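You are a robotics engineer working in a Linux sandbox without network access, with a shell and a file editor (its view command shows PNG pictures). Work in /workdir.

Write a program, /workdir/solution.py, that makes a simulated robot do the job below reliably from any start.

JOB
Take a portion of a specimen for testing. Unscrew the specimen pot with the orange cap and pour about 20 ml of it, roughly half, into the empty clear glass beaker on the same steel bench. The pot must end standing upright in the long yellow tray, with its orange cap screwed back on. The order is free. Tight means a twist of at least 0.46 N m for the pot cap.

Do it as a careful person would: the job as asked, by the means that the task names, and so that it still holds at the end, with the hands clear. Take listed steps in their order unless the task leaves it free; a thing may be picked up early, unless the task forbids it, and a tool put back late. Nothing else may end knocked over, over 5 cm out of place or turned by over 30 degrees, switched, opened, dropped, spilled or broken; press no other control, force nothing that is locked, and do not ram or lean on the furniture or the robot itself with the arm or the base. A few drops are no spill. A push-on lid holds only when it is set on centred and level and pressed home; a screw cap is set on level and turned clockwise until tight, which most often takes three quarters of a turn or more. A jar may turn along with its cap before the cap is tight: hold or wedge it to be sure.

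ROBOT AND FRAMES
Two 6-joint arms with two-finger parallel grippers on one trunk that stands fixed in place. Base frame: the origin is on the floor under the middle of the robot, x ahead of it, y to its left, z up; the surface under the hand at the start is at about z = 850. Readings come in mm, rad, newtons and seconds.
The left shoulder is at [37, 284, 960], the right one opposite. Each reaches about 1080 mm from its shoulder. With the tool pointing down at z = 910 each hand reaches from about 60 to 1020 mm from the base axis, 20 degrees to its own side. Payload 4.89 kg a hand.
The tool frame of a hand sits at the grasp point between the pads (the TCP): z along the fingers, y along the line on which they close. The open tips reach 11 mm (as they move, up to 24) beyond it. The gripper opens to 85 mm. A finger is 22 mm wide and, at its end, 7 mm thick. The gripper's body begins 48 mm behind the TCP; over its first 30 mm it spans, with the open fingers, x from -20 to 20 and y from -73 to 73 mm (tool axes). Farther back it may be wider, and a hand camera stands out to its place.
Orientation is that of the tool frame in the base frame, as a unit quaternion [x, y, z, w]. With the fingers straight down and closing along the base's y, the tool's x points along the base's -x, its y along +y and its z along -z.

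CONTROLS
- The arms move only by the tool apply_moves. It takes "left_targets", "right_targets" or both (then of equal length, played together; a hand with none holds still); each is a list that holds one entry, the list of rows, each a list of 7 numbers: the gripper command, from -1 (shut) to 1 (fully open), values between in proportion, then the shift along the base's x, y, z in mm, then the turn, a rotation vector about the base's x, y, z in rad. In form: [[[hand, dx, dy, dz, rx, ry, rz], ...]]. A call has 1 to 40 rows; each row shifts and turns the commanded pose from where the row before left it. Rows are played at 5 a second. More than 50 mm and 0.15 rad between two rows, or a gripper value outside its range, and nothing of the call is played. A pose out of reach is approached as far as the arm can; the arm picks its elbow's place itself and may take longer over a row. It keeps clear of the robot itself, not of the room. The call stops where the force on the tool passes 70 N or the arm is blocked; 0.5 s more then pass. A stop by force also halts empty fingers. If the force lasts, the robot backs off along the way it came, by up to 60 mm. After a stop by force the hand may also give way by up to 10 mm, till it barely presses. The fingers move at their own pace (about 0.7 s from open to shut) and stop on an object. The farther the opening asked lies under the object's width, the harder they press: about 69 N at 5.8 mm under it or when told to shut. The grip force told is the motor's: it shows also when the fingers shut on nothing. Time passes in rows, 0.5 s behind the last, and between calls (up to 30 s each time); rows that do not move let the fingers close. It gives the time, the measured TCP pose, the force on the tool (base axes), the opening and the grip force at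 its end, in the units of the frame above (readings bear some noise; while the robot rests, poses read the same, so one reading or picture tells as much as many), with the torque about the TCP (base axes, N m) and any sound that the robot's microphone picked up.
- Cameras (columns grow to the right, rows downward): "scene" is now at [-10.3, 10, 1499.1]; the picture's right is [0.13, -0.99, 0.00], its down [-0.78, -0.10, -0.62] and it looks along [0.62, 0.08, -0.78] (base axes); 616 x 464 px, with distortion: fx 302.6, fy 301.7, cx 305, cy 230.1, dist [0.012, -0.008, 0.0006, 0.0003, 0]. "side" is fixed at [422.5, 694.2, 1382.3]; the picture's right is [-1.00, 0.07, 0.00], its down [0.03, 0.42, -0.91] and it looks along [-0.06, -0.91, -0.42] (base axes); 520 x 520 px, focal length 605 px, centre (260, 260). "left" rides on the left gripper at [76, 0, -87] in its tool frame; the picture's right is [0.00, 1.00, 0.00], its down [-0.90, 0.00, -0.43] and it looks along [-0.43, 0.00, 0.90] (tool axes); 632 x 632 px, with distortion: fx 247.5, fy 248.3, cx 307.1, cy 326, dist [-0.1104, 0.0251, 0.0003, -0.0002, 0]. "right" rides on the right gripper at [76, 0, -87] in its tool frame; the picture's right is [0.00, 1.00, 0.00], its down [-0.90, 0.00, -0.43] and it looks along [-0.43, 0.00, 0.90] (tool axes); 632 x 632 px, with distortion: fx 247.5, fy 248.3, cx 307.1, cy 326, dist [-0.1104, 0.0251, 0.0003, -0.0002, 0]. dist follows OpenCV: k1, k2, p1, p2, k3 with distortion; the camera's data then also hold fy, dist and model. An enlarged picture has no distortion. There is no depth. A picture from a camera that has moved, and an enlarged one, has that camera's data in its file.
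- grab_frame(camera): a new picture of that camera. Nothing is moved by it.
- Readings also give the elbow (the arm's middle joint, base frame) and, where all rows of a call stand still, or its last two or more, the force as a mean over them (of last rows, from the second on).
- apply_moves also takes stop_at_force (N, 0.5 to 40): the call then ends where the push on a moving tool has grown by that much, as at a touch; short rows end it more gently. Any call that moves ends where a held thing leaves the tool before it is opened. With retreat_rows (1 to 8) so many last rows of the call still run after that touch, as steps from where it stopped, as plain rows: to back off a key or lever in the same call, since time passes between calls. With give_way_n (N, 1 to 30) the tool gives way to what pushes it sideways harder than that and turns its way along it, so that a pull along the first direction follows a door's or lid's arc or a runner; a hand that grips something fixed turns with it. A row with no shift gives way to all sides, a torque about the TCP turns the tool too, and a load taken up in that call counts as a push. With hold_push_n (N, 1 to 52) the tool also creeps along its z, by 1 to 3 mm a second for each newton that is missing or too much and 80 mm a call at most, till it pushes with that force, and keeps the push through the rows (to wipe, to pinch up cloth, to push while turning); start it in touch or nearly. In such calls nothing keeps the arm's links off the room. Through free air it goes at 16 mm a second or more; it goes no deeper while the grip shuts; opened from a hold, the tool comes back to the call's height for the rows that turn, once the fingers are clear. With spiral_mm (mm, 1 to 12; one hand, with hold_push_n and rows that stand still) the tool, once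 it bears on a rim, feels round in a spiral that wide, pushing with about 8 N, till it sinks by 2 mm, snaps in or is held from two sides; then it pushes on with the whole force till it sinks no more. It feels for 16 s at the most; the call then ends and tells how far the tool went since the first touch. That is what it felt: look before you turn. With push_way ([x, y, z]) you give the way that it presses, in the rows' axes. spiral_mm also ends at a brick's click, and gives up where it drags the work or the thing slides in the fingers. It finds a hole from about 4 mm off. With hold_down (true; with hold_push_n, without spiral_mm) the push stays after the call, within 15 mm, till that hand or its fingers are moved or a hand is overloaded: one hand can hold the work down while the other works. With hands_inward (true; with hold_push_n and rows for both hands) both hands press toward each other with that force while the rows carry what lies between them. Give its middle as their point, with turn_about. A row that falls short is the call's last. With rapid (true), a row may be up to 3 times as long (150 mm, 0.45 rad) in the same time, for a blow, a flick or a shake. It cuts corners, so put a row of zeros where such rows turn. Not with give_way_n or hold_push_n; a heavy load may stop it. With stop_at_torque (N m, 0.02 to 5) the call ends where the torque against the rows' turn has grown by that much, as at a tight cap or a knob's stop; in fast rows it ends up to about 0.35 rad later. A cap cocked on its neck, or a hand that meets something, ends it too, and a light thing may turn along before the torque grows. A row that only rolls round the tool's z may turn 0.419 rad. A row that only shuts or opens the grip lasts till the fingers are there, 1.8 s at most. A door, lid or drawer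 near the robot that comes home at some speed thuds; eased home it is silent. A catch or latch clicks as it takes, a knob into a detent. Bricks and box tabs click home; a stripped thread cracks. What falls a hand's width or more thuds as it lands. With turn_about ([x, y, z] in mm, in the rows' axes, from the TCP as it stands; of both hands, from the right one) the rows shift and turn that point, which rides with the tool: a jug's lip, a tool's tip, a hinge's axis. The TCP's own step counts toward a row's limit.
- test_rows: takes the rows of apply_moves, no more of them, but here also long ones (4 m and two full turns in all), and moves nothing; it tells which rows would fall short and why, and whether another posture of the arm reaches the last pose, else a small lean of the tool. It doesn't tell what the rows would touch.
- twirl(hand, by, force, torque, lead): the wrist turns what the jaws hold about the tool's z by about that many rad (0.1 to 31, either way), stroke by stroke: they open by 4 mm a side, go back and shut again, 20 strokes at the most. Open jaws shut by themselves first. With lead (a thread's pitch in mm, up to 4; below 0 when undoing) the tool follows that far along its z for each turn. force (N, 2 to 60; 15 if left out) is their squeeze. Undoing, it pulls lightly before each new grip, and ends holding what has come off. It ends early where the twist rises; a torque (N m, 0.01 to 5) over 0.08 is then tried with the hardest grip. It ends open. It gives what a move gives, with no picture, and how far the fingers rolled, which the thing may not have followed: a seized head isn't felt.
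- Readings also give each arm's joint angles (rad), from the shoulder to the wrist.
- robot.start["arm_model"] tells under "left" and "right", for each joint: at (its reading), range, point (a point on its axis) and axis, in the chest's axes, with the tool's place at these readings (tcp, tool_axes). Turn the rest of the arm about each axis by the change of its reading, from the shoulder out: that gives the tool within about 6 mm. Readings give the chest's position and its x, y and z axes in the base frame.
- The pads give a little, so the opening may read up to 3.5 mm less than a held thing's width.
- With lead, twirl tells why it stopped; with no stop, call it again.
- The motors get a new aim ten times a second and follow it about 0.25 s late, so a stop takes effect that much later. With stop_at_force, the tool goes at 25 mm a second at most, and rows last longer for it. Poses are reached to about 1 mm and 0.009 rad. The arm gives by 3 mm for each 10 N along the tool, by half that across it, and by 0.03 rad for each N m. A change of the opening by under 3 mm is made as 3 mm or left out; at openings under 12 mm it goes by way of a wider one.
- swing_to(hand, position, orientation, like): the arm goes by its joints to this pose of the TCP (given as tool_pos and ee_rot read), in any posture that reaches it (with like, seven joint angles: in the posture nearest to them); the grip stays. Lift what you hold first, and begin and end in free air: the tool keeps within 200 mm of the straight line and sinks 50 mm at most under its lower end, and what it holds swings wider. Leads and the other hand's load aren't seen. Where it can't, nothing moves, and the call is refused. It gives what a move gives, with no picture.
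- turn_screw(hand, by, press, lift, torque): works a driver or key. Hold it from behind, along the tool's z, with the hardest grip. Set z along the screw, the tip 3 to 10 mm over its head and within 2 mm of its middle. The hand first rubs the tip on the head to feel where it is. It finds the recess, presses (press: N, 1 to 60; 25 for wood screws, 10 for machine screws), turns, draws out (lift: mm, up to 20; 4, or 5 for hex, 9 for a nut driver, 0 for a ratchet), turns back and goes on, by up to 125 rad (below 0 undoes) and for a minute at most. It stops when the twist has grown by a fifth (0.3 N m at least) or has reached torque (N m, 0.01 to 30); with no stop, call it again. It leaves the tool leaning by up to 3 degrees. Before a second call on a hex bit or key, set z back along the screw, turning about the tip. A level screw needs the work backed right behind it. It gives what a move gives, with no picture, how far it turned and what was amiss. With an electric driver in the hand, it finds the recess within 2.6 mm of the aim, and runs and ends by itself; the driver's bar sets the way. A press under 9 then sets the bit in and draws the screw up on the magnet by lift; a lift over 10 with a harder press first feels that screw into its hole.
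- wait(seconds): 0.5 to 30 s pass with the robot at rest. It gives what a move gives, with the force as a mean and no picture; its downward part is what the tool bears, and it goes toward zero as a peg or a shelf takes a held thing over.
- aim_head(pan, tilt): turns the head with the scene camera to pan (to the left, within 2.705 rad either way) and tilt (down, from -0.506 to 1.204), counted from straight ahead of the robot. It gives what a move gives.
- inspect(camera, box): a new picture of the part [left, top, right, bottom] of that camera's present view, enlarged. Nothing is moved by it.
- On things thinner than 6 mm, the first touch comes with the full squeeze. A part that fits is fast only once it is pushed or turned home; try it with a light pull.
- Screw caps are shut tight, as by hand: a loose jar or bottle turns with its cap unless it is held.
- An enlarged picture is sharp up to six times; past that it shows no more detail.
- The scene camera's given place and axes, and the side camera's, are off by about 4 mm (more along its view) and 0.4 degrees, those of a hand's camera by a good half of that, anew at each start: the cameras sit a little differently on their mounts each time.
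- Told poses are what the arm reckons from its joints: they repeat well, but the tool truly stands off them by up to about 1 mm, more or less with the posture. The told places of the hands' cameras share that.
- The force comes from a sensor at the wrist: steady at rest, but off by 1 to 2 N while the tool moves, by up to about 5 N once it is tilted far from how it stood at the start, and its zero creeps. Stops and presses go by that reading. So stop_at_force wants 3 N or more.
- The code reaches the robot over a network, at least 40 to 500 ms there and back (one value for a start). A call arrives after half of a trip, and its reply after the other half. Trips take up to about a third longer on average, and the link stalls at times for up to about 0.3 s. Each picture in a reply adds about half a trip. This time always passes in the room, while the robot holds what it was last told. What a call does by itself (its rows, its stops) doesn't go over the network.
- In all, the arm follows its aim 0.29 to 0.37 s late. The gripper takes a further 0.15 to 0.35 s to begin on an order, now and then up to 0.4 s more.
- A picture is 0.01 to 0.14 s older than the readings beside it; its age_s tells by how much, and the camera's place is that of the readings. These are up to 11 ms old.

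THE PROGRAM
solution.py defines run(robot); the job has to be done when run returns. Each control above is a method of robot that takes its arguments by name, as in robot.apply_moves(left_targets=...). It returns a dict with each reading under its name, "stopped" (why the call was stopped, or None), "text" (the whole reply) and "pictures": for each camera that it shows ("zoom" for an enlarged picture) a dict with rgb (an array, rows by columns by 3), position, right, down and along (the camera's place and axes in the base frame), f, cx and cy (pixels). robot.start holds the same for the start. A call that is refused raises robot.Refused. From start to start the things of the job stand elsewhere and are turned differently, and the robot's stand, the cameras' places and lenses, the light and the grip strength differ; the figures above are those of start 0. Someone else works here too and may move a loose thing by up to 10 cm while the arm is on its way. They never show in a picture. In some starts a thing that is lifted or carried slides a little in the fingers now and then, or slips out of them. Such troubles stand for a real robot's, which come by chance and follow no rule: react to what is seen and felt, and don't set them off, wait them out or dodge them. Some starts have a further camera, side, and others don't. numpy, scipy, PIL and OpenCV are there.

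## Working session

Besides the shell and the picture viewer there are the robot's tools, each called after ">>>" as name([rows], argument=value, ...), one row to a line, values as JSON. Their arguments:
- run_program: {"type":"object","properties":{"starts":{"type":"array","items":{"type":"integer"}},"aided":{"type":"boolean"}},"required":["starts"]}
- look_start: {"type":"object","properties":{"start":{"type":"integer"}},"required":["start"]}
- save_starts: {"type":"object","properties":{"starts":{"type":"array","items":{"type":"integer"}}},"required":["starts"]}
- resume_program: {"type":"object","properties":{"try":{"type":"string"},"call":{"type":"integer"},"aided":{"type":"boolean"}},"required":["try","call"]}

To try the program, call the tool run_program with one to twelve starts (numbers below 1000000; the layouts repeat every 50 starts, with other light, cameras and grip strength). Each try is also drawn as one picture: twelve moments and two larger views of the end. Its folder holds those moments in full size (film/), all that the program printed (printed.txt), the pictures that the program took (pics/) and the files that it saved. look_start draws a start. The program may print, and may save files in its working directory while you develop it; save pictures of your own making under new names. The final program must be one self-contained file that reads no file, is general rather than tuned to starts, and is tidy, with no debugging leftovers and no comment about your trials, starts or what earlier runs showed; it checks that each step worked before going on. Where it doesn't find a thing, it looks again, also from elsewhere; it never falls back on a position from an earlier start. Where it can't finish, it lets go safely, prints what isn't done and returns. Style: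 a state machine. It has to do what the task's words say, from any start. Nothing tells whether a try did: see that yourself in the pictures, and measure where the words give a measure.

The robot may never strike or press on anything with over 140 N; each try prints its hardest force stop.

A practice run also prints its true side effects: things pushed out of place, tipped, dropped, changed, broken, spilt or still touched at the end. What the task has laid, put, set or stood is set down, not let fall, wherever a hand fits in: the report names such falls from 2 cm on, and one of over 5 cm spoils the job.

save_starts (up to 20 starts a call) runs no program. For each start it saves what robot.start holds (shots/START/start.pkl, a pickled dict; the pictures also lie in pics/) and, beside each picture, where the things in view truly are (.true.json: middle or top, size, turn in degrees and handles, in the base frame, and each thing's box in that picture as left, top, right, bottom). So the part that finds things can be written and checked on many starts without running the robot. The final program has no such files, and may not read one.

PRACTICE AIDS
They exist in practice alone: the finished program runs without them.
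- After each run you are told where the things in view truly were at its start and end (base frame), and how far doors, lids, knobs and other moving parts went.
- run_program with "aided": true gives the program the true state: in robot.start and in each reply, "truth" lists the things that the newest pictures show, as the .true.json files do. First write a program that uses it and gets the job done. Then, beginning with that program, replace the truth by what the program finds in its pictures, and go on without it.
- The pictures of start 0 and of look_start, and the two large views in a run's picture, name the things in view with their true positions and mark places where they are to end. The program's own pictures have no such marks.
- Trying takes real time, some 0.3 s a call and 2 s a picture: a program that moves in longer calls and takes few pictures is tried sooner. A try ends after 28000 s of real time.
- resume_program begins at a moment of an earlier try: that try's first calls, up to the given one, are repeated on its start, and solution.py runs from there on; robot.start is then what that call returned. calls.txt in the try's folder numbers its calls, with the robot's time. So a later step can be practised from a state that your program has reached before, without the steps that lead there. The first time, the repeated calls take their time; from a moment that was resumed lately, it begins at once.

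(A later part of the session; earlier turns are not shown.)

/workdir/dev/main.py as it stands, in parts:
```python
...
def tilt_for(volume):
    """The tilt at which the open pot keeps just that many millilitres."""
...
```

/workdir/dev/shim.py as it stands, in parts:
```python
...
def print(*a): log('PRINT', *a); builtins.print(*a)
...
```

>>> run_program(starts=[28,29,30,31,32,33], aided=true)

```text
start 28: the program ran to its end; ended at 390 s after 258 calls; force stops 0; side effects: none; picture: runs/018_start28/film.png
truly, at the start (base frame, mm): specimen pot middle [395.0, 100.0, 884.0], turned 90.0 degrees; lab beaker middle [288.0, 64.0, 897.0], turned 164.0 degrees; drip tray top [486.0, 2.0, 854.0], turned 5.0 degrees; tube cap middle [553.0, 416.0, 948.0], turned -66.0 degrees; pot cap middle [375.0, 280.0, 915.0], turned 90.0 degrees; tube cap middle [517.0, 452.0, 948.0], turned -99.0 degrees; tube cap middle [517.0, 488.0, 948.0], turned -110.0 degrees; petri dish lid middle [535.0, 265.0, 861.0], turned -65.0 degrees; tube cap middle [553.0, 488.0, 948.0], turned -77.0 degrees; block heater switch middle [672.0, 286.0, 911.0], turned to 0.0 degrees (shut 0.0, open 90.0); sample tube middle [553.0, 416.0, 903.0], turned -66.0 degrees; specimen pot middle [375.0, 280.0, 884.0], turned 90.0 degrees; pot cap middle [395.0, 100.0, 915.0], turned 90.0 degrees; chocolate agar dish middle [535.0, 265.0, 857.0], turned -65.0 degrees; sample tube middle [517.0, 452.0, 903.0], turned -99.0 degrees; wire loop middle [531.0, -128.0, 960.0], turned 90.0 degrees
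truly, at the end (base frame, mm): specimen pot middle [497.0, 3.0, 888.0], turned 82.0 degrees; lab beaker middle [288.0, 64.0, 897.0], turned 164.0 degrees; drip tray top [486.0, 2.0, 854.0], turned 5.0 degrees; incubator switch middle [600.0, -400.0, 1111.0], turned to 0.0 degrees (shut 0.0, open 90.0); incubator door middle [542.0, -496.0, 981.0], turned to 0.0 degrees (shut 0.0, open 110.0); tube cap middle [517.0, 452.0, 948.0], turned -99.0 degrees; pot cap middle [375.0, 280.0, 915.0], turned 90.0 degrees; tube cap middle [517.0, 488.0, 948.0], turned -110.0 degrees; tube cap middle [553.0, 416.0, 948.0], turned -66.0 degrees; tube cap middle [553.0, 488.0, 948.0], turned -77.0 degrees; tube cap middle [553.0, 524.0, 948.0], turned -88.0 degrees; specimen pot middle [375.0, 280.0, 884.0], turned 90.0 degrees; sample tube middle [517.0, 452.0, 903.0], turned -99.0 degrees; sample tube middle [517.0, 488.0, 903.0], turned -110.0 degrees; sample tube middle [553.0, 416.0, 903.0], turned -66.0 degrees; wire loop middle [531.0, -172.0, 960.0], turned 90.0 degrees
truly, parts that move: block heater switch turns from 0 (shut) to 90 (open) degrees: 0 at the start, 0 to 0 on the way, 0 at the end; incubator switch turns from 0 (shut) to 90 (open) degrees: 0 at the start, 0 to 0 on the way, 0 at the end; incubator door turns from 0 (shut) to 110 (open) degrees: 0 at the start, 0 to 0 on the way, 0 at the end; steriliser switch turns from 0 (shut) to 90 (open) degrees: 0 at the start, 0 to 0 on the way, 0 at the end
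Poured 20.0 of 38.1 ml.

start 29: the program ran to its end; ended at 348 s after 314 calls; force stops 0; side effects: none; picture: runs/018_start29/film.png
truly, at the start (base frame, mm): specimen pot middle [495.0, 100.0, 884.0], turned 90.0 degrees; lab beaker middle [526.0, 11.0, 897.0], turned -140.0 degrees; drip tray top [630.0, 40.0, 854.0], turned 90.0 degrees; wire loop middle [631.0, -128.0, 960.0], turned 90.0 degrees; wire loop middle [631.0, -172.0, 960.0], turned 90.0 degrees; pot cap middle [475.0, 280.0, 915.0], turned 90.0 degrees; pot cap middle [495.0, 100.0, 915.0], turned 90.0 degrees; loop stand middle [625.0, -150.0, 872.0], turned -90.0 degrees; tube cap middle [617.0, 452.0, 948.0], turned -99.0 degrees; tube cap middle [653.0, 416.0, 948.0], turned -66.0 degrees; specimen pot middle [475.0, 280.0, 884.0], turned 90.0 degrees; incubator switch middle [700.0, -400.0, 1111.0], turned to 0.0 degrees (shut 0.0, open 90.0); tube cap middle [617.0, 488.0, 948.0], turned -110.0 degrees; yellow drip tray middle [630.0, 38.0, 871.0], turned 90.0 degrees; tube cap middle [653.0, 488.0, 948.0], turned -77.0 degrees; sample tube middle [617.0, 452.0, 903.0], turned -99.0 degrees
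truly, at the end (base frame, mm): specimen pot middle [629.0, 46.0, 888.0], turned 109.0 degrees; lab beaker middle [526.0, 11.0, 897.0], turned -140.0 degrees; drip tray top [630.0, 40.0, 854.0], turned 90.0 degrees; pot cap middle [475.0, 280.0, 915.0], turned 90.0 degrees; incubator switch middle [700.0, -400.0, 1111.0], turned to 0.0 degrees (shut 0.0, open 90.0); tube cap middle [617.0, 452.0, 948.0], turned -99.0 degrees; specimen pot middle [475.0, 280.0, 884.0], turned 90.0 degrees; incubator door middle [642.0, -496.0, 981.0], turned to 0.0 degrees (shut 0.0, open 110.0); tube cap middle [617.0, 488.0, 948.0], turned -110.0 degrees; tube cap middle [653.0, 416.0, 948.0], turned -66.0 degrees; tube cap middle [653.0, 488.0, 948.0], turned -77.0 degrees; sample tube middle [617.0, 452.0, 903.0], turned -99.0 degrees; tube cap middle [653.0, 524.0, 948.0], turned -88.0 degrees; sample tube middle [617.0, 488.0, 903.0], turned -110.0 degrees; sample tube middle [653.0, 416.0, 903.0], turned -66.0 degrees; wire loop middle [631.0, -172.0, 960.0], turned 90.0 degrees
truly, parts that move: incubator switch turns from 0 (shut) to 90 (open) degrees: 0 at the start, 0 to 0 on the way, 0 at the end; incubator door turns from 0 (shut) to 110 (open) degrees: 0 at the start, 0 to 0 on the way, 0 at the end; block heater switch turns from 0 (shut) to 90 (open) degrees: 0 at the start, 0 to 0 on the way, 0 at the end; steriliser switch turns from 0 (shut) to 90 (open) degrees: 0 at the start, 0 to 0 on the way, 0 at the end
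Poured 20.0 of 37.8 ml.

start 30: the program ran to its end; ended at 418 s after 265 calls; force stops 0; side effects: none; picture: runs/018_start30/film.png
truly, at the start (base frame, mm): specimen pot middle [495.0, 100.0, 884.0], turned 90.0 degrees; lab beaker middle [496.0, -265.0, 897.0], turned 96.0 degrees; drip tray top [623.0, 72.0, 854.0], turned 119.0 degrees; wire loop middle [631.0, -128.0, 960.0], turned 90.0 degrees; wire loop middle [631.0, -172.0, 960.0], turned 90.0 degrees; pot cap middle [475.0, 280.0, 915.0], turned 90.0 degrees; pot cap middle [495.0, 100.0, 915.0], turned 90.0 degrees; specimen pot middle [475.0, 280.0, 884.0], turned 90.0 degrees; tube cap middle [653.0, 416.0, 948.0], turned -66.0 degrees; loop stand middle [625.0, -150.0, 872.0], turned -90.0 degrees; tube cap middle [617.0, 452.0, 948.0], turned -99.0 degrees; incubator switch middle [700.0, -400.0, 1111.0], turned to 0.0 degrees (shut 0.0, open 90.0); tube cap middle [617.0, 488.0, 948.0], turned -110.0 degrees; petri dish lid middle [635.0, 265.0, 861.0], turned -65.0 degrees; tube cap middle [653.0, 488.0, 948.0], turned -77.0 degrees; sample tube middle [653.0, 416.0, 903.0], turned -66.0 degrees
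truly, at the end (base frame, mm): specimen pot middle [621.0, 78.0, 888.0], turned -101.0 degrees; lab beaker middle [496.0, -265.0, 897.0], turned 96.0 degrees; drip tray top [623.0, 72.0, 854.0], turned 119.0 degrees; pot cap middle [475.0, 280.0, 915.0], turned 90.0 degrees; incubator switch middle [700.0, -400.0, 1111.0], turned to 0.0 degrees (shut 0.0, open 90.0); tube cap middle [617.0, 452.0, 948.0], turned -99.0 degrees; specimen pot middle [475.0, 280.0, 884.0], turned 90.0 degrees; incubator door middle [642.0, -496.0, 981.0], turned to 0.0 degrees (shut 0.0, open 110.0); tube cap middle [617.0, 488.0, 948.0], turned -110.0 degrees; tube cap middle [653.0, 416.0, 948.0], turned -66.0 degrees; tube cap middle [653.0, 488.0, 948.0], turned -77.0 degrees; sample tube middle [617.0, 452.0, 903.0], turned -99.0 degrees; tube cap middle [653.0, 524.0, 948.0], turned -88.0 degrees; sample tube middle [617.0, 488.0, 903.0], turned -110.0 degrees; sample tube middle [653.0, 416.0, 903.0], turned -66.0 degrees; wire loop middle [631.0, -172.0, 960.0], turned 90.0 degrees
truly, parts that move: incubator switch turns from 0 (shut) to 90 (open) degrees: 0 at the start, 0 to 0 on the way, 0 at the end; incubator door turns from 0 (shut) to 110 (open) degrees: 0 at the start, 0 to 0 on the way, 0 at the end; steriliser switch turns from 0 (shut) to 90 (open) degrees: 0 at the start, 0 to 0 on the way, 0 at the end; block heater switch turns from 0 (shut) to 90 (open) degrees: 0 at the start, 0 to 0 on the way, 0 at the end
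Poured 19.0 of 38.1 ml.

start 31: the program ran to its end; ended at 317 s after 303 calls; force stops 0; side effects: none; picture: runs/018_start31/film.png
truly, at the start (base frame, mm): specimen pot middle [495.0, 50.0, 884.0], turned 90.0 degrees; lab beaker middle [355.0, -202.0, 897.0], turned -167.0 degrees; drip tray top [598.0, 10.0, 854.0], turned 79.0 degrees; pot cap middle [475.0, 230.0, 915.0], turned 90.0 degrees; pot cap middle [495.0, 50.0, 915.0], turned 90.0 degrees; specimen pot middle [475.0, 230.0, 884.0], turned 90.0 degrees; wire loop middle [632.0, -222.0, 960.0], turned 90.0 degrees; wire loop middle [631.0, -178.0, 960.0], turned 90.0 degrees; petri dish lid middle [635.0, 215.0, 861.0], turned -65.0 degrees; tube cap middle [653.0, 366.0, 948.0], turned -66.0 degrees; incubator switch middle [700.0, -450.0, 1111.0], turned to 0.0 degrees (shut 0.0, open 90.0); yellow drip tray middle [598.0, 9.0, 871.0], turned 79.0 degrees; tube cap middle [617.0, 402.0, 948.0], turned -99.0 degrees; chocolate agar dish middle [635.0, 215.0, 857.0], turned -65.0 degrees; tube cap middle [617.0, 438.0, 948.0], turned -110.0 degrees; sample tube middle [653.0, 366.0, 903.0], turned -66.0 degrees
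truly, at the end (base frame, mm): specimen pot middle [599.0, 17.0, 888.0], turned -101.0 degrees; lab beaker middle [355.0, -202.0, 897.0], turned -167.0 degrees; drip tray top [598.0, 10.0, 854.0], turned 79.0 degrees; incubator switch middle [700.0, -450.0, 1111.0], turned to 0.0 degrees (shut 0.0, open 90.0); pot cap middle [475.0, 230.0, 915.0], turned 90.0 degrees; tube cap middle [617.0, 402.0, 948.0], turned -99.0 degrees; tube cap middle [617.0, 438.0, 948.0], turned -110.0 degrees; tube cap middle [653.0, 366.0, 948.0], turned -66.0 degrees; specimen pot middle [475.0, 230.0, 884.0], turned 90.0 degrees; tube cap middle [653.0, 438.0, 948.0], turned -77.0 degrees; incubator door middle [642.0, -545.0, 981.0], turned to 0.0 degrees (shut 0.0, open 110.0); tube cap middle [653.0, 474.0, 948.0], turned -88.0 degrees; sample tube middle [617.0, 402.0, 903.0], turned -99.0 degrees; sample tube middle [617.0, 438.0, 903.0], turned -110.0 degrees; wire loop middle [632.0, -222.0, 960.0], turned 90.0 degrees; sample tube middle [653.0, 366.0, 903.0], turned -66.0 degrees
truly, parts that move: incubator switch turns from 0 (shut) to 90 (open) degrees: 0 at the start, 0 to 0 on the way, 0 at the end; incubator door turns from 0 (shut) to 110 (open) degrees: 0 at the start, 0 to 0 on the way, 0 at the end; steriliser switch turns from 0 (shut) to 90 (open) degrees: 0 at the start, 0 to 0 on the way, 0 at the end; block heater switch turns from 0 (shut) to 90 (open) degrees: 0 at the start, 0 to 0 on the way, 0 at the end
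Trouble: injected
Trouble: injected
Trouble: the step 'pick' keeps failing
Poured, but the amount couldn't be checked.
Not done: the cap isn't screwed on tight.
Not done: the pot isn't seen standing in the tray.

start 32: the program ran to its end; ended at 288 s after 254 calls; force stops 0; side effects: none; picture: runs/018_start32/film.png
truly, at the start (base frame, mm): specimen pot middle [395.0, 100.0, 884.0], turned 90.0 degrees; lab beaker middle [289.0, -48.0, 897.0], turned 170.0 degrees; drip tray top [530.0, 40.0, 854.0], turned 90.0 degrees; wire loop middle [531.0, -128.0, 960.0], turned 90.0 degrees; wire loop middle [531.0, -172.0, 960.0], turned 90.0 degrees; incubator switch middle [600.0, -400.0, 1111.0], turned to 0.0 degrees (shut 0.0, open 90.0); loop stand middle [525.0, -150.0, 872.0], turned -90.0 degrees; tube cap middle [553.0, 416.0, 948.0], turned -66.0 degrees; tube cap middle [517.0, 452.0, 948.0], turned -99.0 degrees; pot cap middle [375.0, 280.0, 915.0], turned 90.0 degrees; tube cap middle [517.0, 488.0, 948.0], turned -110.0 degrees; tube cap middle [553.0, 488.0, 948.0], turned -77.0 degrees; pot cap middle [395.0, 100.0, 915.0], turned 90.0 degrees; yellow drip tray middle [530.0, 38.0, 871.0], turned 90.0 degrees; sample tube middle [553.0, 416.0, 903.0], turned -66.0 degrees; tube cap middle [553.0, 524.0, 948.0], turned -88.0 degrees
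truly, at the end (base frame, mm): specimen pot middle [531.0, 47.0, 888.0], turned -108.0 degrees; lab beaker middle [289.0, -48.0, 897.0], turned 170.0 degrees; drip tray top [530.0, 40.0, 854.0], turned 90.0 degrees; incubator switch middle [600.0, -400.0, 1111.0], turned to 0.0 degrees (shut 0.0, open 90.0); incubator door middle [542.0, -496.0, 981.0], turned to 0.0 degrees (shut 0.0, open 110.0); tube cap middle [517.0, 452.0, 948.0], turned -99.0 degrees; pot cap middle [375.0, 280.0, 915.0], turned 90.0 degrees; tube cap middle [517.0, 488.0, 948.0], turned -110.0 degrees; tube cap middle [553.0, 416.0, 948.0], turned -66.0 degrees; tube cap middle [553.0, 488.0, 948.0], turned -77.0 degrees; tube cap middle [553.0, 524.0, 948.0], turned -88.0 degrees; specimen pot middle [375.0, 280.0, 884.0], turned 90.0 degrees; sample tube middle [517.0, 452.0, 903.0], turned -99.0 degrees; sample tube middle [517.0, 488.0, 903.0], turned -110.0 degrees; sample tube middle [553.0, 416.0, 903.0], turned -66.0 degrees; wire loop middle [531.0, -172.0, 960.0], turned 90.0 degrees
truly, parts that move: incubator switch turns from 0 (shut) to 90 (open) degrees: 0 at the start, 0 to 0 on the way, 0 at the end; incubator door turns from 0 (shut) to 110 (open) degrees: 0 at the start, 0 to 0 on the way, 0 at the end; steriliser switch turns from 0 (shut) to 90 (open) degrees: 0 at the start, 0 to 0 on the way, 0 at the end; block heater switch turns from 0 (shut) to 90 (open) degrees: 0 at the start, 0 to 0 on the way, 0 at the end
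Poured 22.4 of 37.8 ml.

start 33: the program ran to its end; ended at 325 s after 243 calls; force stops 0; side effects: none; picture: runs/018_start33/film.png
truly, at the start (base frame, mm): specimen pot middle [445.0, 150.0, 884.0], turned 90.0 degrees; lab beaker middle [373.0, -32.0, 897.0], turned -93.0 degrees; drip tray top [577.0, 113.0, 854.0], turned -74.0 degrees; wire loop middle [581.0, -78.0, 960.0], turned 90.0 degrees; wire loop middle [581.0, -122.0, 960.0], turned 90.0 degrees; loop stand middle [575.0, -100.0, 872.0], turned -90.0 degrees; pot cap middle [445.0, 150.0, 915.0], turned 90.0 degrees; pot cap middle [425.0, 330.0, 915.0], turned 90.0 degrees; incubator switch middle [650.0, -350.0, 1111.0], turned to 0.0 degrees (shut 0.0, open 90.0); tube cap middle [603.0, 466.0, 948.0], turned -66.0 degrees; specimen pot middle [425.0, 330.0, 884.0], turned 90.0 degrees; tube cap middle [567.0, 502.0, 948.0], turned -99.0 degrees; yellow drip tray middle [577.0, 114.0, 871.0], turned -74.0 degrees; petri dish lid middle [585.0, 315.0, 861.0], turned -65.0 degrees; steriliser switch middle [715.0, 80.0, 897.0], turned to 0.0 degrees (shut 0.0, open 90.0); tube cap middle [567.0, 538.0, 948.0], turned -110.0 degrees
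truly, at the end (base frame, mm): specimen pot middle [580.0, 107.0, 888.0], turned -100.0 degrees; lab beaker middle [373.0, -32.0, 897.0], turned -93.0 degrees; drip tray top [577.0, 113.0, 854.0], turned -74.0 degrees; incubator switch middle [650.0, -350.0, 1111.0], turned to 0.0 degrees (shut 0.0, open 90.0); pot cap middle [425.0, 330.0, 915.0], turned 90.0 degrees; incubator door middle [592.0, -446.0, 981.0], turned to 0.0 degrees (shut 0.0, open 110.0); specimen pot middle [425.0, 330.0, 884.0], turned 90.0 degrees; tube cap middle [567.0, 502.0, 948.0], turned -99.0 degrees; tube cap middle [603.0, 466.0, 948.0], turned -66.0 degrees; tube cap middle [567.0, 538.0, 948.0], turned -110.0 degrees; tube cap middle [603.0, 538.0, 948.0], turned -77.0 degrees; sample tube middle [567.0, 502.0, 903.0], turned -99.0 degrees; tube cap middle [603.0, 574.0, 948.0], turned -88.0 degrees; sample tube middle [603.0, 466.0, 903.0], turned -66.0 degrees; sample tube middle [567.0, 538.0, 903.0], turned -110.0 degrees; petri dish lid middle [585.0, 315.0, 861.0], turned -65.0 degrees
truly, parts that move: incubator switch turns from 0 (shut) to 90 (open) degrees: 0 at the start, 0 to 0 on the way, 0 at the end; steriliser switch turns from 0 (shut) to 90 (open) degrees: 0 at the start, 0 to 0 on the way, 0 at the end; incubator door turns from 0 (shut) to 110 (open) degrees: 0 at the start, 0 to 0 on the way, 0 at the end; block heater switch turns from 0 (shut) to 90 (open) degrees: 0 at the start, 0 to 0 on the way, 0 at the end
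Poured 19.8 of 38.2 ml.
```

```bash
cd /workdir && cat dev/main.py dev/shim.py > solution.py; for d in runs/018_*; do echo $d; grep -o "^ *[0-9]* #[0-9]* p[0-9]* [A-Z_]\{3,\}" $d/log.txt | awk '$4!="TRUE"{printf "%s ",$4}'; echo; done; echo; sed -n '/SEAT_CAP/,$p' runs/018_start31/log.txt | cut -c1-190 | head -60; echo;  sed -n '/SEAT_CAP/,/TAKE_BACK/p' runs/018_start33/log.txt | cut -c1-220; grep -h "liquid_level" runs/018_start32/log.txt
```

```text
runs/018_start28
SURVEY CALIBRATE CALIBRATE PICK GAUGE HAND_OVER UNSCREW AIM AIM POUR AIM POUR SEAT_CAP TIGHTEN TAKE_BACK GAUGE PLACE VERIFY FINISH PRINT END 
runs/018_start29
SURVEY CALIBRATE CALIBRATE PICK GAUGE HAND_OVER UNSCREW AIM POUR SEAT_CAP TIGHTEN TAKE_BACK GAUGE PLACE VERIFY PICK PLACE VERIFY FINISH PRINT END 
runs/018_start30
SURVEY CALIBRATE CALIBRATE PICK RECOVER PICK GAUGE HAND_OVER UNSCREW RECOVER UNSCREW AIM POUR SEAT_CAP TIGHTEN TAKE_BACK GAUGE PLACE VERIFY FINISH PRINT END 
runs/018_start31
SURVEY CALIBRATE CALIBRATE PICK GAUGE HAND_OVER UNSCREW AIM POUR SEAT_CAP PRINT SEAT_CAP PRINT LAY_CAP_ASIDE TAKE_OPEN_POT PLACE VERIFY PICK PICK PICK PICK PICK PICK PICK PRINT FINISH PRINT PRINT PRINT END 
runs/018_start32
SURVEY CALIBRATE CALIBRATE PICK GAUGE HAND_OVER UNSCREW AIM POUR POUR POUR POUR SEAT_CAP TIGHTEN TAKE_BACK GAUGE PLACE VERIFY FINISH PRINT END 
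runs/018_start33
SURVEY CALIBRATE CALIBRATE PICK GAUGE HAND_OVER UNSCREW AIM POUR SEAT_CAP SEAT_CAP TIGHTEN TAKE_BACK GAUGE PLACE VERIFY FINISH PRINT END 

  170 #154 p70 SEAT_CAP H [ 331.3 -172.1 1069.6] y-53 t25.1 C [ 390.2 -120.5 1287.3] y-169 t0.0  |spe[340, -184, 1099] y-152 t25 |pot[389, -120, 1287] y162 t0
  170 #154 p70 PRINT Trouble: injected
  170 #154 p70 SEAT_CAP H [ 331.3 -172.1 1069.6] y-53 t25.1 C [ 390.2 -120.5 1287.3] y-169 t0.0  |spe[340, -184, 1099] y-152 t25 |pot[389, -120, 1287] y162 t0
  170 #154 p70 PRINT Trouble: injected
  170 #154 p70 LAY_CAP_ASIDE H [ 331.3 -172.1 1069.6] y-53 t25.1 C [ 390.2 -120.5 1287.3] y-169 t0.0  |spe[340, -184, 1099] y-152 t25 |pot[389, -120, 1287] y162 t0
  183 #160 p72   locate_cap -> [ 434.8   50.8 1086.8] y0 t0.0  |spe[481, 290, 1273] y-123 t0 |pot[435, 51, 1087] y-29 t0
  189 #162 p72   stop stopped in row 12 (right hand): the force on the tool changed by as much as was asked; the []
  198 #167 p72 TAKE_OPEN_POT H [ 479.5  290.4 1239.4] y-23 t0.3 C [ 380.7 -380.4 1220.3] y0 t0.2  |spe[481, 290, 1273] y-123 t0
  205 #173 p74   track [-0.  -0.  -0.   0.1 -0.4] 1.00  |spe[392, 0, 1174] y-158 t0 |pot[436, 50, 856] y-28 t0
  214 #177 p74   grasp -> True right 34.7
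  216 #179 p74 PLACE H [ 350.2   68.5 1139.6] y-58 t0.2 C [ 391.7    0.2 1205.9] y-58 t0.2  |spe[392, 0, 1174] y-158 t0 |pot[436, 50, 856] y-28 t0
  227 #185 p75   find_tray -> [598.1  16.3 854. ] y79 t0.0 
  229 #189 p77   fit_cap None
  229 #189 p77   locate_cap -> None  |spe[599, 16, 1116] y-101 t0 |pot[436, 50, 856] y-28 t0
  235 #191 p77   stop stopped in row 12 (right hand): the force on the tool changed by as much as was asked; the []
  238 #193 p77 VERIFY H [ 380.1  380.2 1221.1] y-0 t0.3 C [ 598.2   17.1 1029.4] y-0 t0.3  |spe[599, 17, 888] y-101 t0 |pot[436, 50, 856] y-28 t0
  241 #197 p78   find_tray -> [598.2  16.8 854. ] y79 t0.0 
  249 #209 p84   sight_cap -> None [441.2  50.5 842.1]
  249 #209 p84 PICK H [ 380.1  380.2 1221.1] y-0 t0.3 C [ 430.2   52.9 1012.5] y0 t0.0  |spe[599, 17, 888] y-101 t0 |pot[436, 50, 856] y-28 t0
  249 #209 p84   mounts [ 0.  -1.1 -0.9] [-0.3  1.3 -3.1]
  252 #215 p87   sight_cap -> None [439.6  50.8 845. ]
  256 #221 p89   fit_cap None
  258 #222 p89 PICK H [ 380.1  380.2 1221.1] y-0 t0.3 C [439.8  50.8 959.7] y0 t0.5  |spe[599, 17, 888] y-101 t0 |pot[436, 50, 856] y-28 t0
  258 #222 p89   mounts [ 0.  -1.1 -0.9] [-0.3  1.3 -3.1]
  261 #228 p92   sight_cap -> None [440.1  50.3 844.1]
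  265 #234 p94   fit_cap None
  267 #235 p94 PICK H [ 380.1  380.2 1221.1] y-0 t0.3 C [440.1  50.5 959. ] y-0 t0.2  |spe[599, 17, 888] y-101 t0 |pot[436, 50, 856] y-28 t0
  267 #235 p94   mounts [ 0.  -1.1 -0.9] [-0.3  1.3 -3.1]
  270 #241 p97   sight_cap -> None [439.8  50.5 844.6]
  274 #247 p99   fit_cap None
  276 #248 p99 PICK H [ 380.1  380.2 1221.1] y-0 t0.3 C [439.6  50.3 959.7] y0 t0.4  |spe[599, 17, 888] y-101 t0 |pot[436, 50, 856] y-28 t0
  276 #248 p99   mounts [ 0.  -1.1 -0.9] [-0.3  1.3 -3.1]
  278 #254 p102   sight_cap -> None [439.6  50.6 845. ]
  283 #260 p104   fit_cap None
  284 #261 p104 PICK H [ 380.1  380.2 1221.1] y-0 t0.3 C [439.   50.4 960.1] y0 t0.3  |spe[599, 17, 888] y-101 t0 |pot[436, 50, 856] y-28 t0
  284 #261 p104   mounts [ 0.  -1.1 -0.9] [-0.3  1.3 -3.1]
  287 #267 p107   sight_cap -> None [435.5  50.6 855.7]
  292 #273 p109   fit_cap None
  293 #274 p109 PICK H [ 380.1  380.2 1221.1] y-0 t0.3 C [435.8  50.9 970.5] y-0 t0.3  |spe[599, 17, 888] y-101 t0 |pot[436, 50, 856] y-28 t0
  293 #274 p109   mounts [ 0.  -1.1 -0.9] [-0.3  1.3 -3.1]
  296 #280 p112   sight_cap -> None [440.5  50.7 843.2]
  301 #286 p114   fit_cap None
  302 #287 p114 PICK H [ 380.1  380.2 1221.1] y-0 t0.3 C [440.4  50.8 958.2] y0 t0.3  |spe[599, 17, 888] y-101 t0 |pot[436, 50, 856] y-28 t0
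  302 #287 p114   mounts [ 0.  -1.1 -0.9] [-0.3  1.3 -3.1]
  305 #293 p117   sight_cap -> None [439.8  50.6 844.7]
  310 #299 p119   fit_cap None
  311 #300 p119 PRINT Trouble: the step 'pick' keeps failing
  311 #300 p119 FINISH H [ 380.1  380.2 1221.1] y-0 t0.3 C [439.4  50.4 959.9] y-0 t0.5  |spe[599, 17, 888] y-101 t0 |pot[436, 50, 856] y-28 t0
  317 #303 p119 PRINT Poured, but the amount couldn't be checked.
  317 #303 p119 PRINT Not done: the cap isn't screwed on tight.
  317 #303 p119 PRINT Not done: the pot isn't seen standing in the tray.
  317 #303 p119 END

  197 #154 p70 SEAT_CAP H [ 343.9   -7.6 1069.6] y-42 t24.9 C [ 390.5 -117.6 1288.8] y-169 t0.0  |spe[355, -17, 1100] y-141 t25 |pot[389, -118, 1292] y165 t0
  201 #158 p72   track [ 0.2 -0.   0.1 -0.  -0.2] 1.00  |spe[390, 0, 1174] y-158 t0 |pot[389, -118, 1292] y165 t0
  205 #162 p74   locate_cap -> [ 388.9   -0.7 1269.9] y-157 t0.3  |spe[390, 0, 1174] y-158 t0 |pot[389, -1, 1270] y177 t0
  206 #165 p76   locate_cap -> [ 382.8    1.4 1230.7] y-157 t0.0  |spe[390, 0, 1174] y-158 t0 |pot[383, 1, 1231] y177 t0
  209 #167 p76   stop stopped in row 3 (right hand): the force on the tool changed by as much as was asked; the  []
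  217 #168 p76   stop stopped in row 3 (right hand): it sank and bears again, or is held from two sides; the com []
  219 #169 p76 SEAT_CAP H [ 390.     0.8 1139.1] y-58 t0.2 C [ 393.7    0.6 1235.2] y-158 t0.0  |spe[391, 0, 1170] y-158 t1 |pot[386, 1, 1235] y175 t0
  220 #172 p78   track [ 0.2 -0.   0.1  0.1 -0.5] 1.00  |spe[391, -1, 1171] y-158 t1 |pot[386, 1, 1235] y175 t0
  221 #175 p80   track [ 0.1 -0.   0.1  0.1 -0.5] 1.00  |spe[391, -1, 1175] y-159 t0 |pot[386, 1, 1235] y175 t0
  224 #179 p82   locate_cap -> [ 381.4   -0.1 1267.9] y-157 t0.6  |spe[391, -1, 1175] y-159 t0 |pot[382, 0, 1268] y177 t0
  226 #182 p84   locate_cap -> [ 390.5   -0.1 1232.8] y-157 t0.0  |spe[391, -1, 1175] y-159 t0 |pot[391, 0, 1233] y177 t0
  230 #184 p84   stop stopped in row 6 (right hand): the force on the tool changed by as much as was asked; the  []
  248 #185 p84 TIGHTEN H [ 390.3    0.  1140.6] y-58 t0.6 C [ 394.2    0.9 1204.9] y-160 t0.0  |spe[393, 0, 1171] y-162 t0 |pot[393, 0, 1205] y173 t0
  255 #186 p84   stop stopped in row 32 (right hand): the torque grew by the amount asked; the commanded pose is []
  255 #186 p84   spin -> False roll -1.59 twist -0.43 z 1203.8
  256 #187 p84   spin -> True roll -1.61 twist 0.17 z 1203.4
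  257 #188 p84   spin -> True roll -1.66 twist 0.52 z 1203.3
  258 #189 p84   spin -> True roll -1.72 twist 0.59 z 1203.3
  259 #190 p84   spin -> True roll -1.77 twist 0.68 z 1203.3
  260 #191 p84   spin -> True roll -1.82 twist 0.76 z 1203.1
  260 #191 p84 TAKE_BACK H [ 390.3    0.  1140.6] y-58 t0.6 C [ 392.6    1.5 1203.1] y-67 t0.0  |spe[393, 0, 1172] y-166 t0 |pot[393, 0, 1203] y-93 t0
  109 #105 p47   liquid_level -> 48.29 
  117 #113 p51   liquid_level -> 48.66 
  244 #219 p100   liquid_level -> 22.11 
  253 #227 p104   liquid_level -> 22.54 
```

View /workdir/runs/018_start31/film.png

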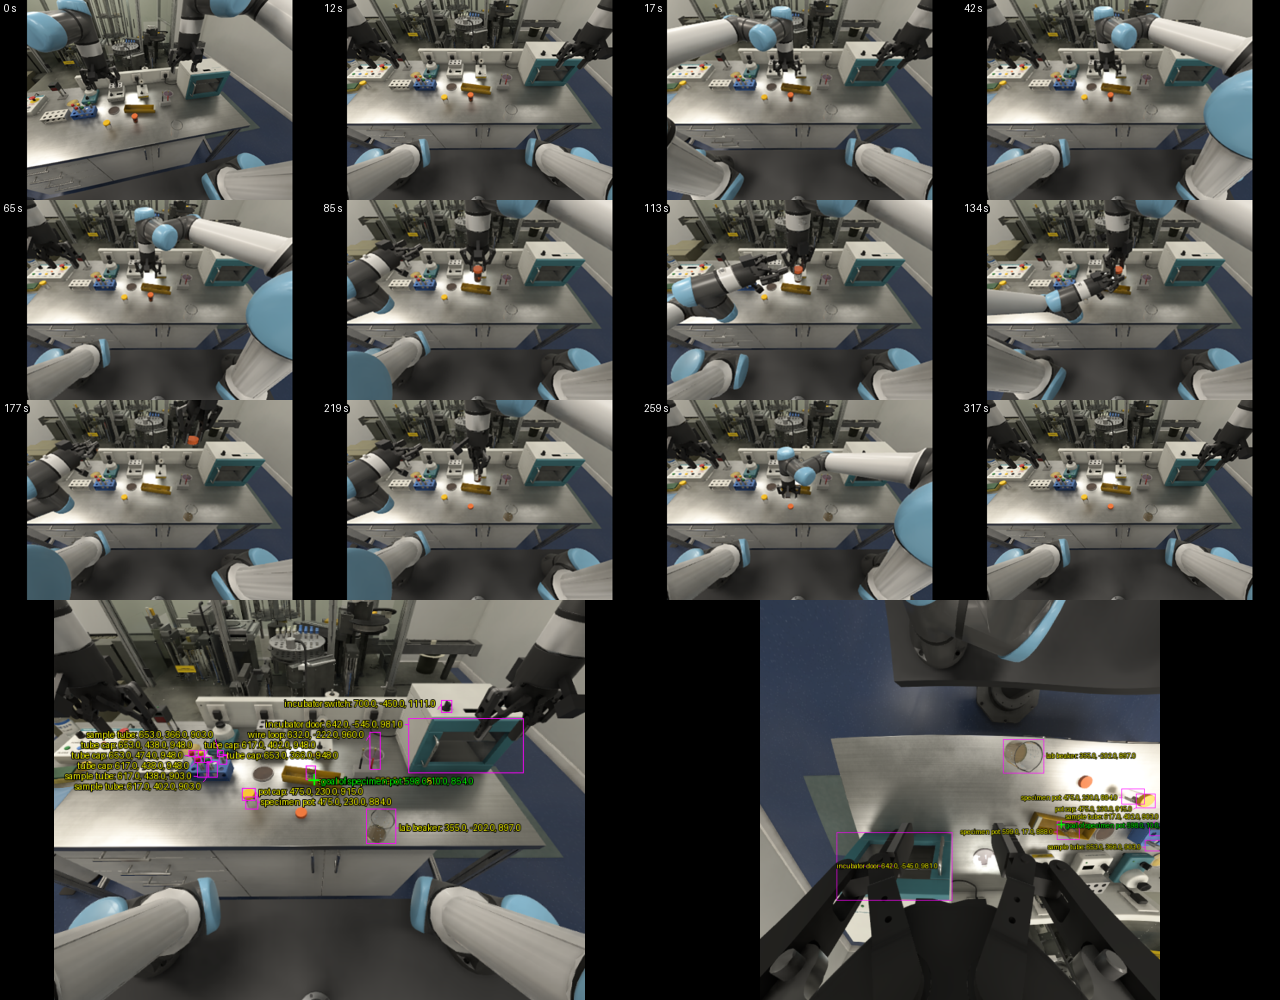

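```bash
cd /workdir && sed -n '/UNSCREW/,/TAKE_BACK/p' runs/018_start32/log.txt | cut -c1-200; grep -n "" runs/018_start32/calls.txt | sed -n 138,180p | cut -d: -f2 | tr '\n' ';'
```

```text
  128 #121 p53 UNSCREW H [ 389.7   -0.4 1139.2] y-58 t0.2 C [ 388.8    1.1 1204. ] y113 t0.8  |spe[389, 1, 1173] y-157 t0 |pot[389, 1, 1204] y-157 t0
  136 #123 p53   spin -> True roll -2.91 twist -0.03 z 1204.4
  136 #125 p55   locate_cap -> [ 389.9    0.8 1204.2] y0 t0.0  |spe[389, 1, 1173] y-157 t0 |pot[389, 1, 1204] y-157 t0
  140 #127 p55   grasp -> True right 40.8
  142 #128 p55   spin -> True roll -2.51 twist -0.31 z 1204.8
  150 #129 p55   spin -> True roll 2.91 twist -0.02 z 1207.5
  150 #131 p57   locate_cap -> [ 390.     1.  1207.1] y-156 t0.5  |spe[389, 1, 1173] y-157 t0 |pot[389, 1, 1207] y175 t0
  156 #138 p60 AIM H [ 390.    1. 1140.] y-58 t0.0 C [ 388.5 -119.2 1287.4] y-169 t0.8  |spe[389, 1, 1173] y-158 t0 |pot[389, -119, 1293] y165 t0
  158 #141 p62   track [ 1.1  0.3  1.5 -1.  -9.5] 0.91  |spe[270, -26, 1100] y-156 t25 |pot[389, -119, 1293] y165 t0
  158 #143 p64   match_beaker -> [286.5 -47.5 945. ] 0.72 
  158 #143 p64 POUR H [ 262.8  -17.3 1070.7] y-49 t23.8 C [ 388.5 -119.2 1287.4] y-169 t0.8  |spe[270, -26, 1100] y-156 t25 |pot[389, -119, 1293] y165 t0
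  160 #146 p66   track [ 1.   0.3  1.4 -1.  -9.4] 0.88  |spe[265, -24, 1014] y-154 t42 |pot[389, -119, 1293] y165 t0
  160 #148 p68   match_beaker -> [286. -47. 945.] 0.53 
  170 #153 p70   track [-1.   0.2  2.2 -3.6 -8.3] 0.91  |spe[265, -23, 1017] y-154 t39 |pot[389, -119, 1293] y165 t0
  170 #153 p70 POUR H [252.9  -8.5 990.9] y-49 t38.2 C [ 388.5 -119.2 1287.4] y-169 t0.8  |spe[265, -23, 1017] y-154 t39 |pot[389, -119, 1293] y165 t0
  171 #156 p72   track [-0.9  0.3  2.2 -3.6 -8.2] 0.90  |spe[265, -23, 1015] y-153 t41 |pot[389, -119, 1293] y165 t0
  171 #158 p74   match_beaker -> [285.5 -47.5 945. ] 0.48 
  182 #163 p76   track [-4.3  0.3  4.  -7.6 -7.8] 0.87  |spe[264, -23, 1019] y-154 t37 |pot[389, -119, 1293] y165 t0
  182 #163 p76 POUR H [252.6  -9.5 992.7] y-49 t36.5 C [ 388.5 -119.2 1287.4] y-169 t0.8  |spe[264, -23, 1019] y-154 t37 |pot[389, -119, 1293] y165 t0
  183 #166 p78   track [-4.3  0.3  4.  -7.6 -7.8] 0.87  |spe[265, -23, 1015] y-153 t41 |pot[389, -119, 1293] y165 t0
  183 #168 p80   match_beaker -> [284.5 -47.  945. ] 0.54 
  194 #173 p82   track [-6.4  0.4  5.4 -9.4 -7.6] 0.84  |spe[264, -23, 1018] y-154 t39 |pot[389, -119, 1293] y165 t0
  194 #173 p82 POUR H [251.8  -8.8 992.5] y-50 t38.8 C [ 388.5 -119.2 1287.4] y-169 t0.8  |spe[264, -23, 1018] y-154 t39 |pot[389, -119, 1293] y165 t0
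  195 #176 p84   track [-6.4  0.4  5.5 -9.4 -7.6] 0.86  |spe[263, -23, 1018] y-153 t41 |pot[389, -119, 1293] y165 t0
  195 #178 p86   match_beaker -> [285.5 -47.5 945. ] 0.58 
  206 #183 p88   track [-6.4  0.4  5.5 -9.4 -7.6] 0.86  |spe[264, -24, 1018] y-153 t41 |pot[389, -119, 1293] y165 t0
  208 #184 p88 SEAT_CAP H [ 260.6  -18.7 1068.5] y-49 t24.6 C [ 388.5 -119.2 1287.4] y-169 t0.8  |spe[268, -28, 1098] y-156 t25 |pot[389, -119, 1293] y165 t0
  211 #188 p90   track [-6.4  0.3  5.5 -9.6 -7.9] 0.93  |spe[389, 1, 1172] y-166 t1 |pot[389, -119, 1293] y165 t0
  214 #192 p92   locate_cap -> [ 391.6   -0.9 1273.2] y-157 t0.9  |spe[389, 1, 1172] y-166 t1 |pot[391, -1, 1273] y177 t0
  216 #195 p94   locate_cap -> [ 390.3   -0.8 1232.5] y-157 t0.9  |spe[389, 1, 1172] y-166 t1 |pot[389, -1, 1232] y177 t1
  219 #197 p94   stop stopped in row 9 (right hand): the force on the tool changed by as much as was asked; the  []
  219 #197 p94 TIGHTEN H [ 390.    -0.2 1140.4] y-58 t0.0 C [ 388.8    0.7 1206.1] y-156 t1.1  |spe[389, 1, 1172] y-166 t0 |pot[389, 1, 1206] y177 t0
  226 #198 p94   stop stopped in row 33 (right hand): the torque grew by the amount asked; the commanded pose is []
  226 #198 p94   spin -> False roll -1.54 twist -0.54 z 1202.8
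  227 #199 p94   spin -> True roll -1.54 twist 0.03 z 1202.8
  228 #200 p94   spin -> True roll -1.59 twist 0.51 z 1202.9
  229 #201 p94   spin -> True roll -1.64 twist 0.61 z 1202.8
  230 #202 p94   spin -> True roll -1.70 twist 0.70 z 1202.8
  230 #202 p94 TAKE_BACK H [ 390.    -0.2 1140.4] y-58 t0.0 C [ 388.6    0.1 1202.8] y-60 t1.2  |spe[389, 1, 1172] y-168 t0 |pot[389, 1, 1202] y-86 t0
138 155.7 s inspect;139 158.1 s apply_moves;140 158.1 s grab_frame;141 158.2 s inspect;142 158.5 s grab_frame;143 158.5 s inspect;144 160.4 s apply_moves;145 160.4 s grab_frame;146 160.5 s inspect;147 160.8 s grab_frame;148 160.9 s inspect;149 162.3 s apply_moves;150 168.6 s apply_moves;151 170.0 s apply_moves;152 170.1 s grab_frame;153 170.1 s inspect;154 171.3 s apply_moves;155 171.4 s grab_frame;156 171.4 s inspect;157 171.7 s grab_frame;158 171.8 s inspect;159 173.4 s apply_moves;160 180.3 s apply_moves;161 181.9 s apply_moves;162 182.0 s grab_frame;163 182.1 s inspect;164 183.4 s apply_moves;165 183.4 s grab_frame;166 183.5 s inspect;167 183.8 s grab_frame;168 183.8 s inspect;169 185.3 s apply_moves;170 192.2 s apply_moves;171 193.8 s apply_moves;172 193.8 s grab_frame;173 193.9 s inspect;174 195.0 s apply_moves;175 195.1 s grab_frame;176 195.2 s inspect;177 195.4 s grab_frame;178 195.5 s inspect;179 197.2 s apply_moves;180 204.2 s apply_moves;
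```

```bash
cd /workdir && for d in runs/016_* runs/017_* runs/018_*; do echo $d $(grep -h " track " $d/log.txt | sed 's/.*track \[//; s/\].*//' | awk '{printf "(%s %s %s) ",$1,$3,$4}'); done
```

```text
runs/016_start0 (0.1 0.1 -0.) (0.1 0.1 -0.1) (0.2 0.2 0.) (0.1 0. 0.) (0.2 0.1 0.)
runs/016_start1 (0.1 0. -0.) (0.1 0.1 -0.1) (-1.4 2.1 -4.2) (-1.5 2.1 -4.2) (-1.4 2.2 -4.2) (-4.4 3.2 -6.9) (-4.4 3.2 -6.9)
runs/016_start15 (0.2 0.2 -0.) (0.2 0.2 -0.1) (0.2 0.2 -0.1) (0.1 0.1 -0.) (0.1 0. 0.)
runs/016_start18 (-1.7 0.6 -1.9) (-1.7 0.5 -1.9) (-1.7 0.8 -3.8) (-1.5 0.8 -1.9) (-1.5 0.9 -3.6) (-1.4 0.9 -2.) (-1.3 1. -2.2) (-1.3 1. -2.1) (-1.3 1. -2.1)
runs/016_start4 (0.1 0.1 -0.1) (0.1 0.1 -0.2) (0.2 0.2 0.1) (0.2 0.2 -0.2)
runs/016_start7 (-1.6 1.3 -4.7) (-3.4 1.8 -7.9) (-5.3 2.4 -10.4) (-5.2 2.4 -10.4) (-5.2 2.5 -10.4) (-5.1 2.5 -10.5)
runs/017_start22 (-0.1 -0.2 0.2) (-0. 0. 0.) (0.1 0. 0.) (0.5 0.6 -0.5) (0.4 0.5 -0.5)
runs/017_start23 (0. 0. 0.) (0.1 0.1 -0.1) (0.1 0.1 -0.) (0.1 0. 0.)
runs/017_start24 (-0. -0. -0.) (0.1 0. -0.) (0.1 0.1 -0.) (0.1 -0. 0.)
runs/017_start25 (0. 0. -0.) (0. 0.1 -0.) (0.1 0.1 -0.) (0.1 0.1 -0.)
runs/017_start26 (0.2 0.2 -0.1) (0.2 0.2 -0.) (0.3 0.3 -0.1) (0.2 0.2 -0.1)
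runs/017_start27 (0.1 0.1 -0.1) (0.1 0.1 -0.1) (0.2 0.1 -0.1) (0.1 0.1 -0.)
runs/018_start28 (0.1 0.2 -0.1) (0.2 0.1 -0.) (0.2 0.2 -0.1) (0.2 0.2 -0.1) (0.2 0.2 -0.1) (0.3 0.3 -0.1) (0.2 0.1 0.)
runs/018_start29 (0.1 0.1 -0.) (0.1 0.1 -0.) (0.2 0.2 -0.) (0.1 0.1 -0.)
runs/018_start30 (0. -0. 0.) (0. -0. -0.) (0.1 0. -0.) (0.1 0. 0.)
runs/018_start31 (0. 0. -0.1) (0. 0. -0.) (0.1 0.1 -0.) (-0. -0. 0.1)
runs/018_start32 (1.1 1.5 -1.) (1. 1.4 -1.) (-1. 2.2 -3.6) (-0.9 2.2 -3.6) (-4.3 4. -7.6) (-4.3 4. -7.6) (-6.4 5.4 -9.4) (-6.4 5.5 -9.4) (-6.4 5.5 -9.4) (-6.4 5.5 -9.6)
runs/018_start33 (0.1 0.1 -0.1) (0.1 0.1 -0.1) (0.3 0.3 -0.1) (0.2 0.1 -0.) (0.2 0.1 0.1) (0.1 0.1 0.1)
```

```bash
cd /workdir && ls runs | tr '\n' ' '; for d in runs/016_*; do echo $d; grep -o "^ *[0-9]* #[0-9]* p[0-9]* [A-Z_]\{3,\}" $d/log.txt | awk '$4!="TRUE"{printf "%s ",$4}'; echo; done; ls -d runs/*start15; python3 - <<'EOF'
import sys; sys.path.insert(0,'/workdir/dev')
import main as V, numpy as np
for v in (38,30,22,20,18,16,14): print(v, round(np.degrees(V.tilt_for(v)),1))
EOF
```

```text
003_start0 004_start0 005_start0 006_start0 007_start0 008_start0 009_start1 009_start5 010_start5 011_start2 011_start3 011_start4 011_start6 011_start7 011_start8 012_start10 012_start11 012_start12 012_start13 012_start14 012_start15 012_start16 012_start17 012_start18 012_start19 012_start20 012_start21 013_start12 013_start2 014_start12 015_start12 015_start4 016_start0 016_start1 016_start15 016_start18 016_start4 016_start7 017_start22 017_start23 017_start24 017_start25 017_start26 017_start27 018_start28 018_start29 018_start30 018_start31 018_start32 018_start33 runs/016_start0
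SURVEY CALIBRATE CALIBRATE PICK GAUGE HAND_OVER UNSCREW AIM POUR SEAT_CAP TIGHTEN TAKE_BACK GAUGE PLACE VERIFY FINISH PRINT END 
runs/016_start1
SURVEY CALIBRATE CALIBRATE PICK GAUGE HAND_OVER UNSCREW AIM POUR POUR SEAT_CAP TIGHTEN TAKE_BACK GAUGE PLACE VERIFY FINISH PRINT END 
runs/016_start15
SURVEY CALIBRATE CALIBRATE PICK GAUGE HAND_OVER UNSCREW AIM POUR SEAT_CAP TIGHTEN TAKE_BACK GAUGE PLACE VERIFY FINISH PRINT END 
runs/016_start18
SURVEY CALIBRATE CALIBRATE PICK GAUGE HAND_OVER UNSCREW AIM POUR POUR POUR SEAT_CAP TIGHTEN TAKE_BACK GAUGE PLACE VERIFY FINISH PRINT END 
runs/016_start4
SURVEY CALIBRATE CALIBRATE PICK GAUGE HAND_OVER UNSCREW AIM POUR SEAT_CAP TIGHTEN TAKE_BACK GAUGE PLACE VERIFY FINISH PRINT END 
runs/016_start7
SURVEY CALIBRATE CALIBRATE PICK GAUGE HAND_OVER UNSCREW AIM POUR POUR SEAT_CAP TIGHTEN TAKE_BACK GAUGE PLACE VERIFY FINISH PRINT END 
runs/012_start15
runs/016_start15
38 52.3
30 62.4
22 69.0
20 70.6
18 72.2
16 73.8
14 75.4
```

```bash
cd /workdir && ls runs/012_start15; head -50 runs/012_start15/log.txt 2>/dev/null | cut -c1-220; head -30 runs/012_start15/calls.txt | tr '\n' ';'; grep -n "def pick" -A28 runs/012_start15/solution.py | head -60; grep -n "PICK" -A6 runs/016_start15/log.txt | cut -c1-200
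```

```text
calls.txt
film
film.png
log.txt
meta.json
pics
printed.txt
solution.py
1.3 start AT lab beaker [ 417. -213.  897.] 52.0
1.3 start AT drip tray [591. 102. 854.] 72.0
holder left [445. 150. 884.] [ 417. -213.  897.] variant 1
LOST lift 11.9 ['chest axes: [[1.0, 0.0, 0.0], [0.0, 1.0, 0.0], [0.0, 0.0, 1.0]]', 'head pan, tilt: [0.002, 0.901]']
lost left t 11.9 p [419.8, 260.4, 1229.4] q [-0.001, 1.0, 0.0, 0.001] F [-0.4, 0.7, -0.4] T [-0.1, -0.05, 0.01] op 85.1 0.0 j [0.07, -0.26, 0.0, 1.571, 1.312, 1.571, 0.072] None
lost right t 11.9 p [444.9, 149.3, 1160.6] q [-0.002, 1.0, 0.001, 0.0] F [-0.1, 0.0, 0.4] T [0.0, -0.01, 0.01] op 0.0 48.6 j [0.78, 0.454, 0.0, 0.962, 1.417, 1.569, 0.775] None
 spec[445, 150, 884] y90 t0 z[850, 918] pot [445, 150, 915] y90 t0 z[908, 921]
 spec[445, 150, 884] y90 t0 z[850, 918] pot [445, 150, 915] y90 t0 z[908, 921]
 spec[445, 150, 884] y90 t0 z[850, 918] pot [445, 150, 915] y90 t0 z[908, 921]
1 1.3 s aim_head;2 1.3 s grab_frame;3 1.5 s inspect;4 2.6 s apply_moves;5 4.5 s apply_moves;6 5.8 s apply_moves;7 5.8 s grab_frame;8 6.0 s inspect;9 6.9 s apply_moves;10 7.0 s grab_frame;11 7.1 s inspect;12 8.0 s apply_moves;13 8.9 s apply_moves;14 10.6 s apply_moves;15 10.7 s grab_frame;16 10.8 s inspect;17 11.9 s apply_moves;18 14.5 s wait;19 14.6 s grab_frame;20 14.7 s grab_frame;21 14.8 s grab_frame;18:   59 #56 p26 PICK H [ 379.3  379.9 1220.2] y0 t0.2 C [446.1 148.2 977.1] y-70 t0.0  |spe[445, 150, 884] y90 t0 |pot[445, 150, 915] y90 t0
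19-   59 #56 p26   mounts [ 3.8  1.4 -0.3] [ 1.4  0.7 -1.8]
20-   63 #62 p29   sight_cap -> None [444.7 149.9 913.7]
21-   73 #73 p33   grasp -> True right 41.4
22-   77 #75 p33 GAUGE H [ 379.3  379.9 1220.2] y0 t0.2 C [ 444.5  150.  1154.1] y-0 t0.3  |spe[445, 150, 1123] y90 t0 |pot[445, 150, 1154] y90 t0
23-   80 #79 p35   locate_cap -> [ 389.9    0.7 1205. ] y-0 t0.0  |spe[390, 1, 1174] y90 t0 |pot[390, 1, 1205] y90 t0
24-   93 #87 p37   locate_cap -> [ 389.6    0.2 1205.1] y127 t0.0  |spe[390, 0, 1175] y-143 t0 |pot[390, 0, 1205] y-143 t0
```

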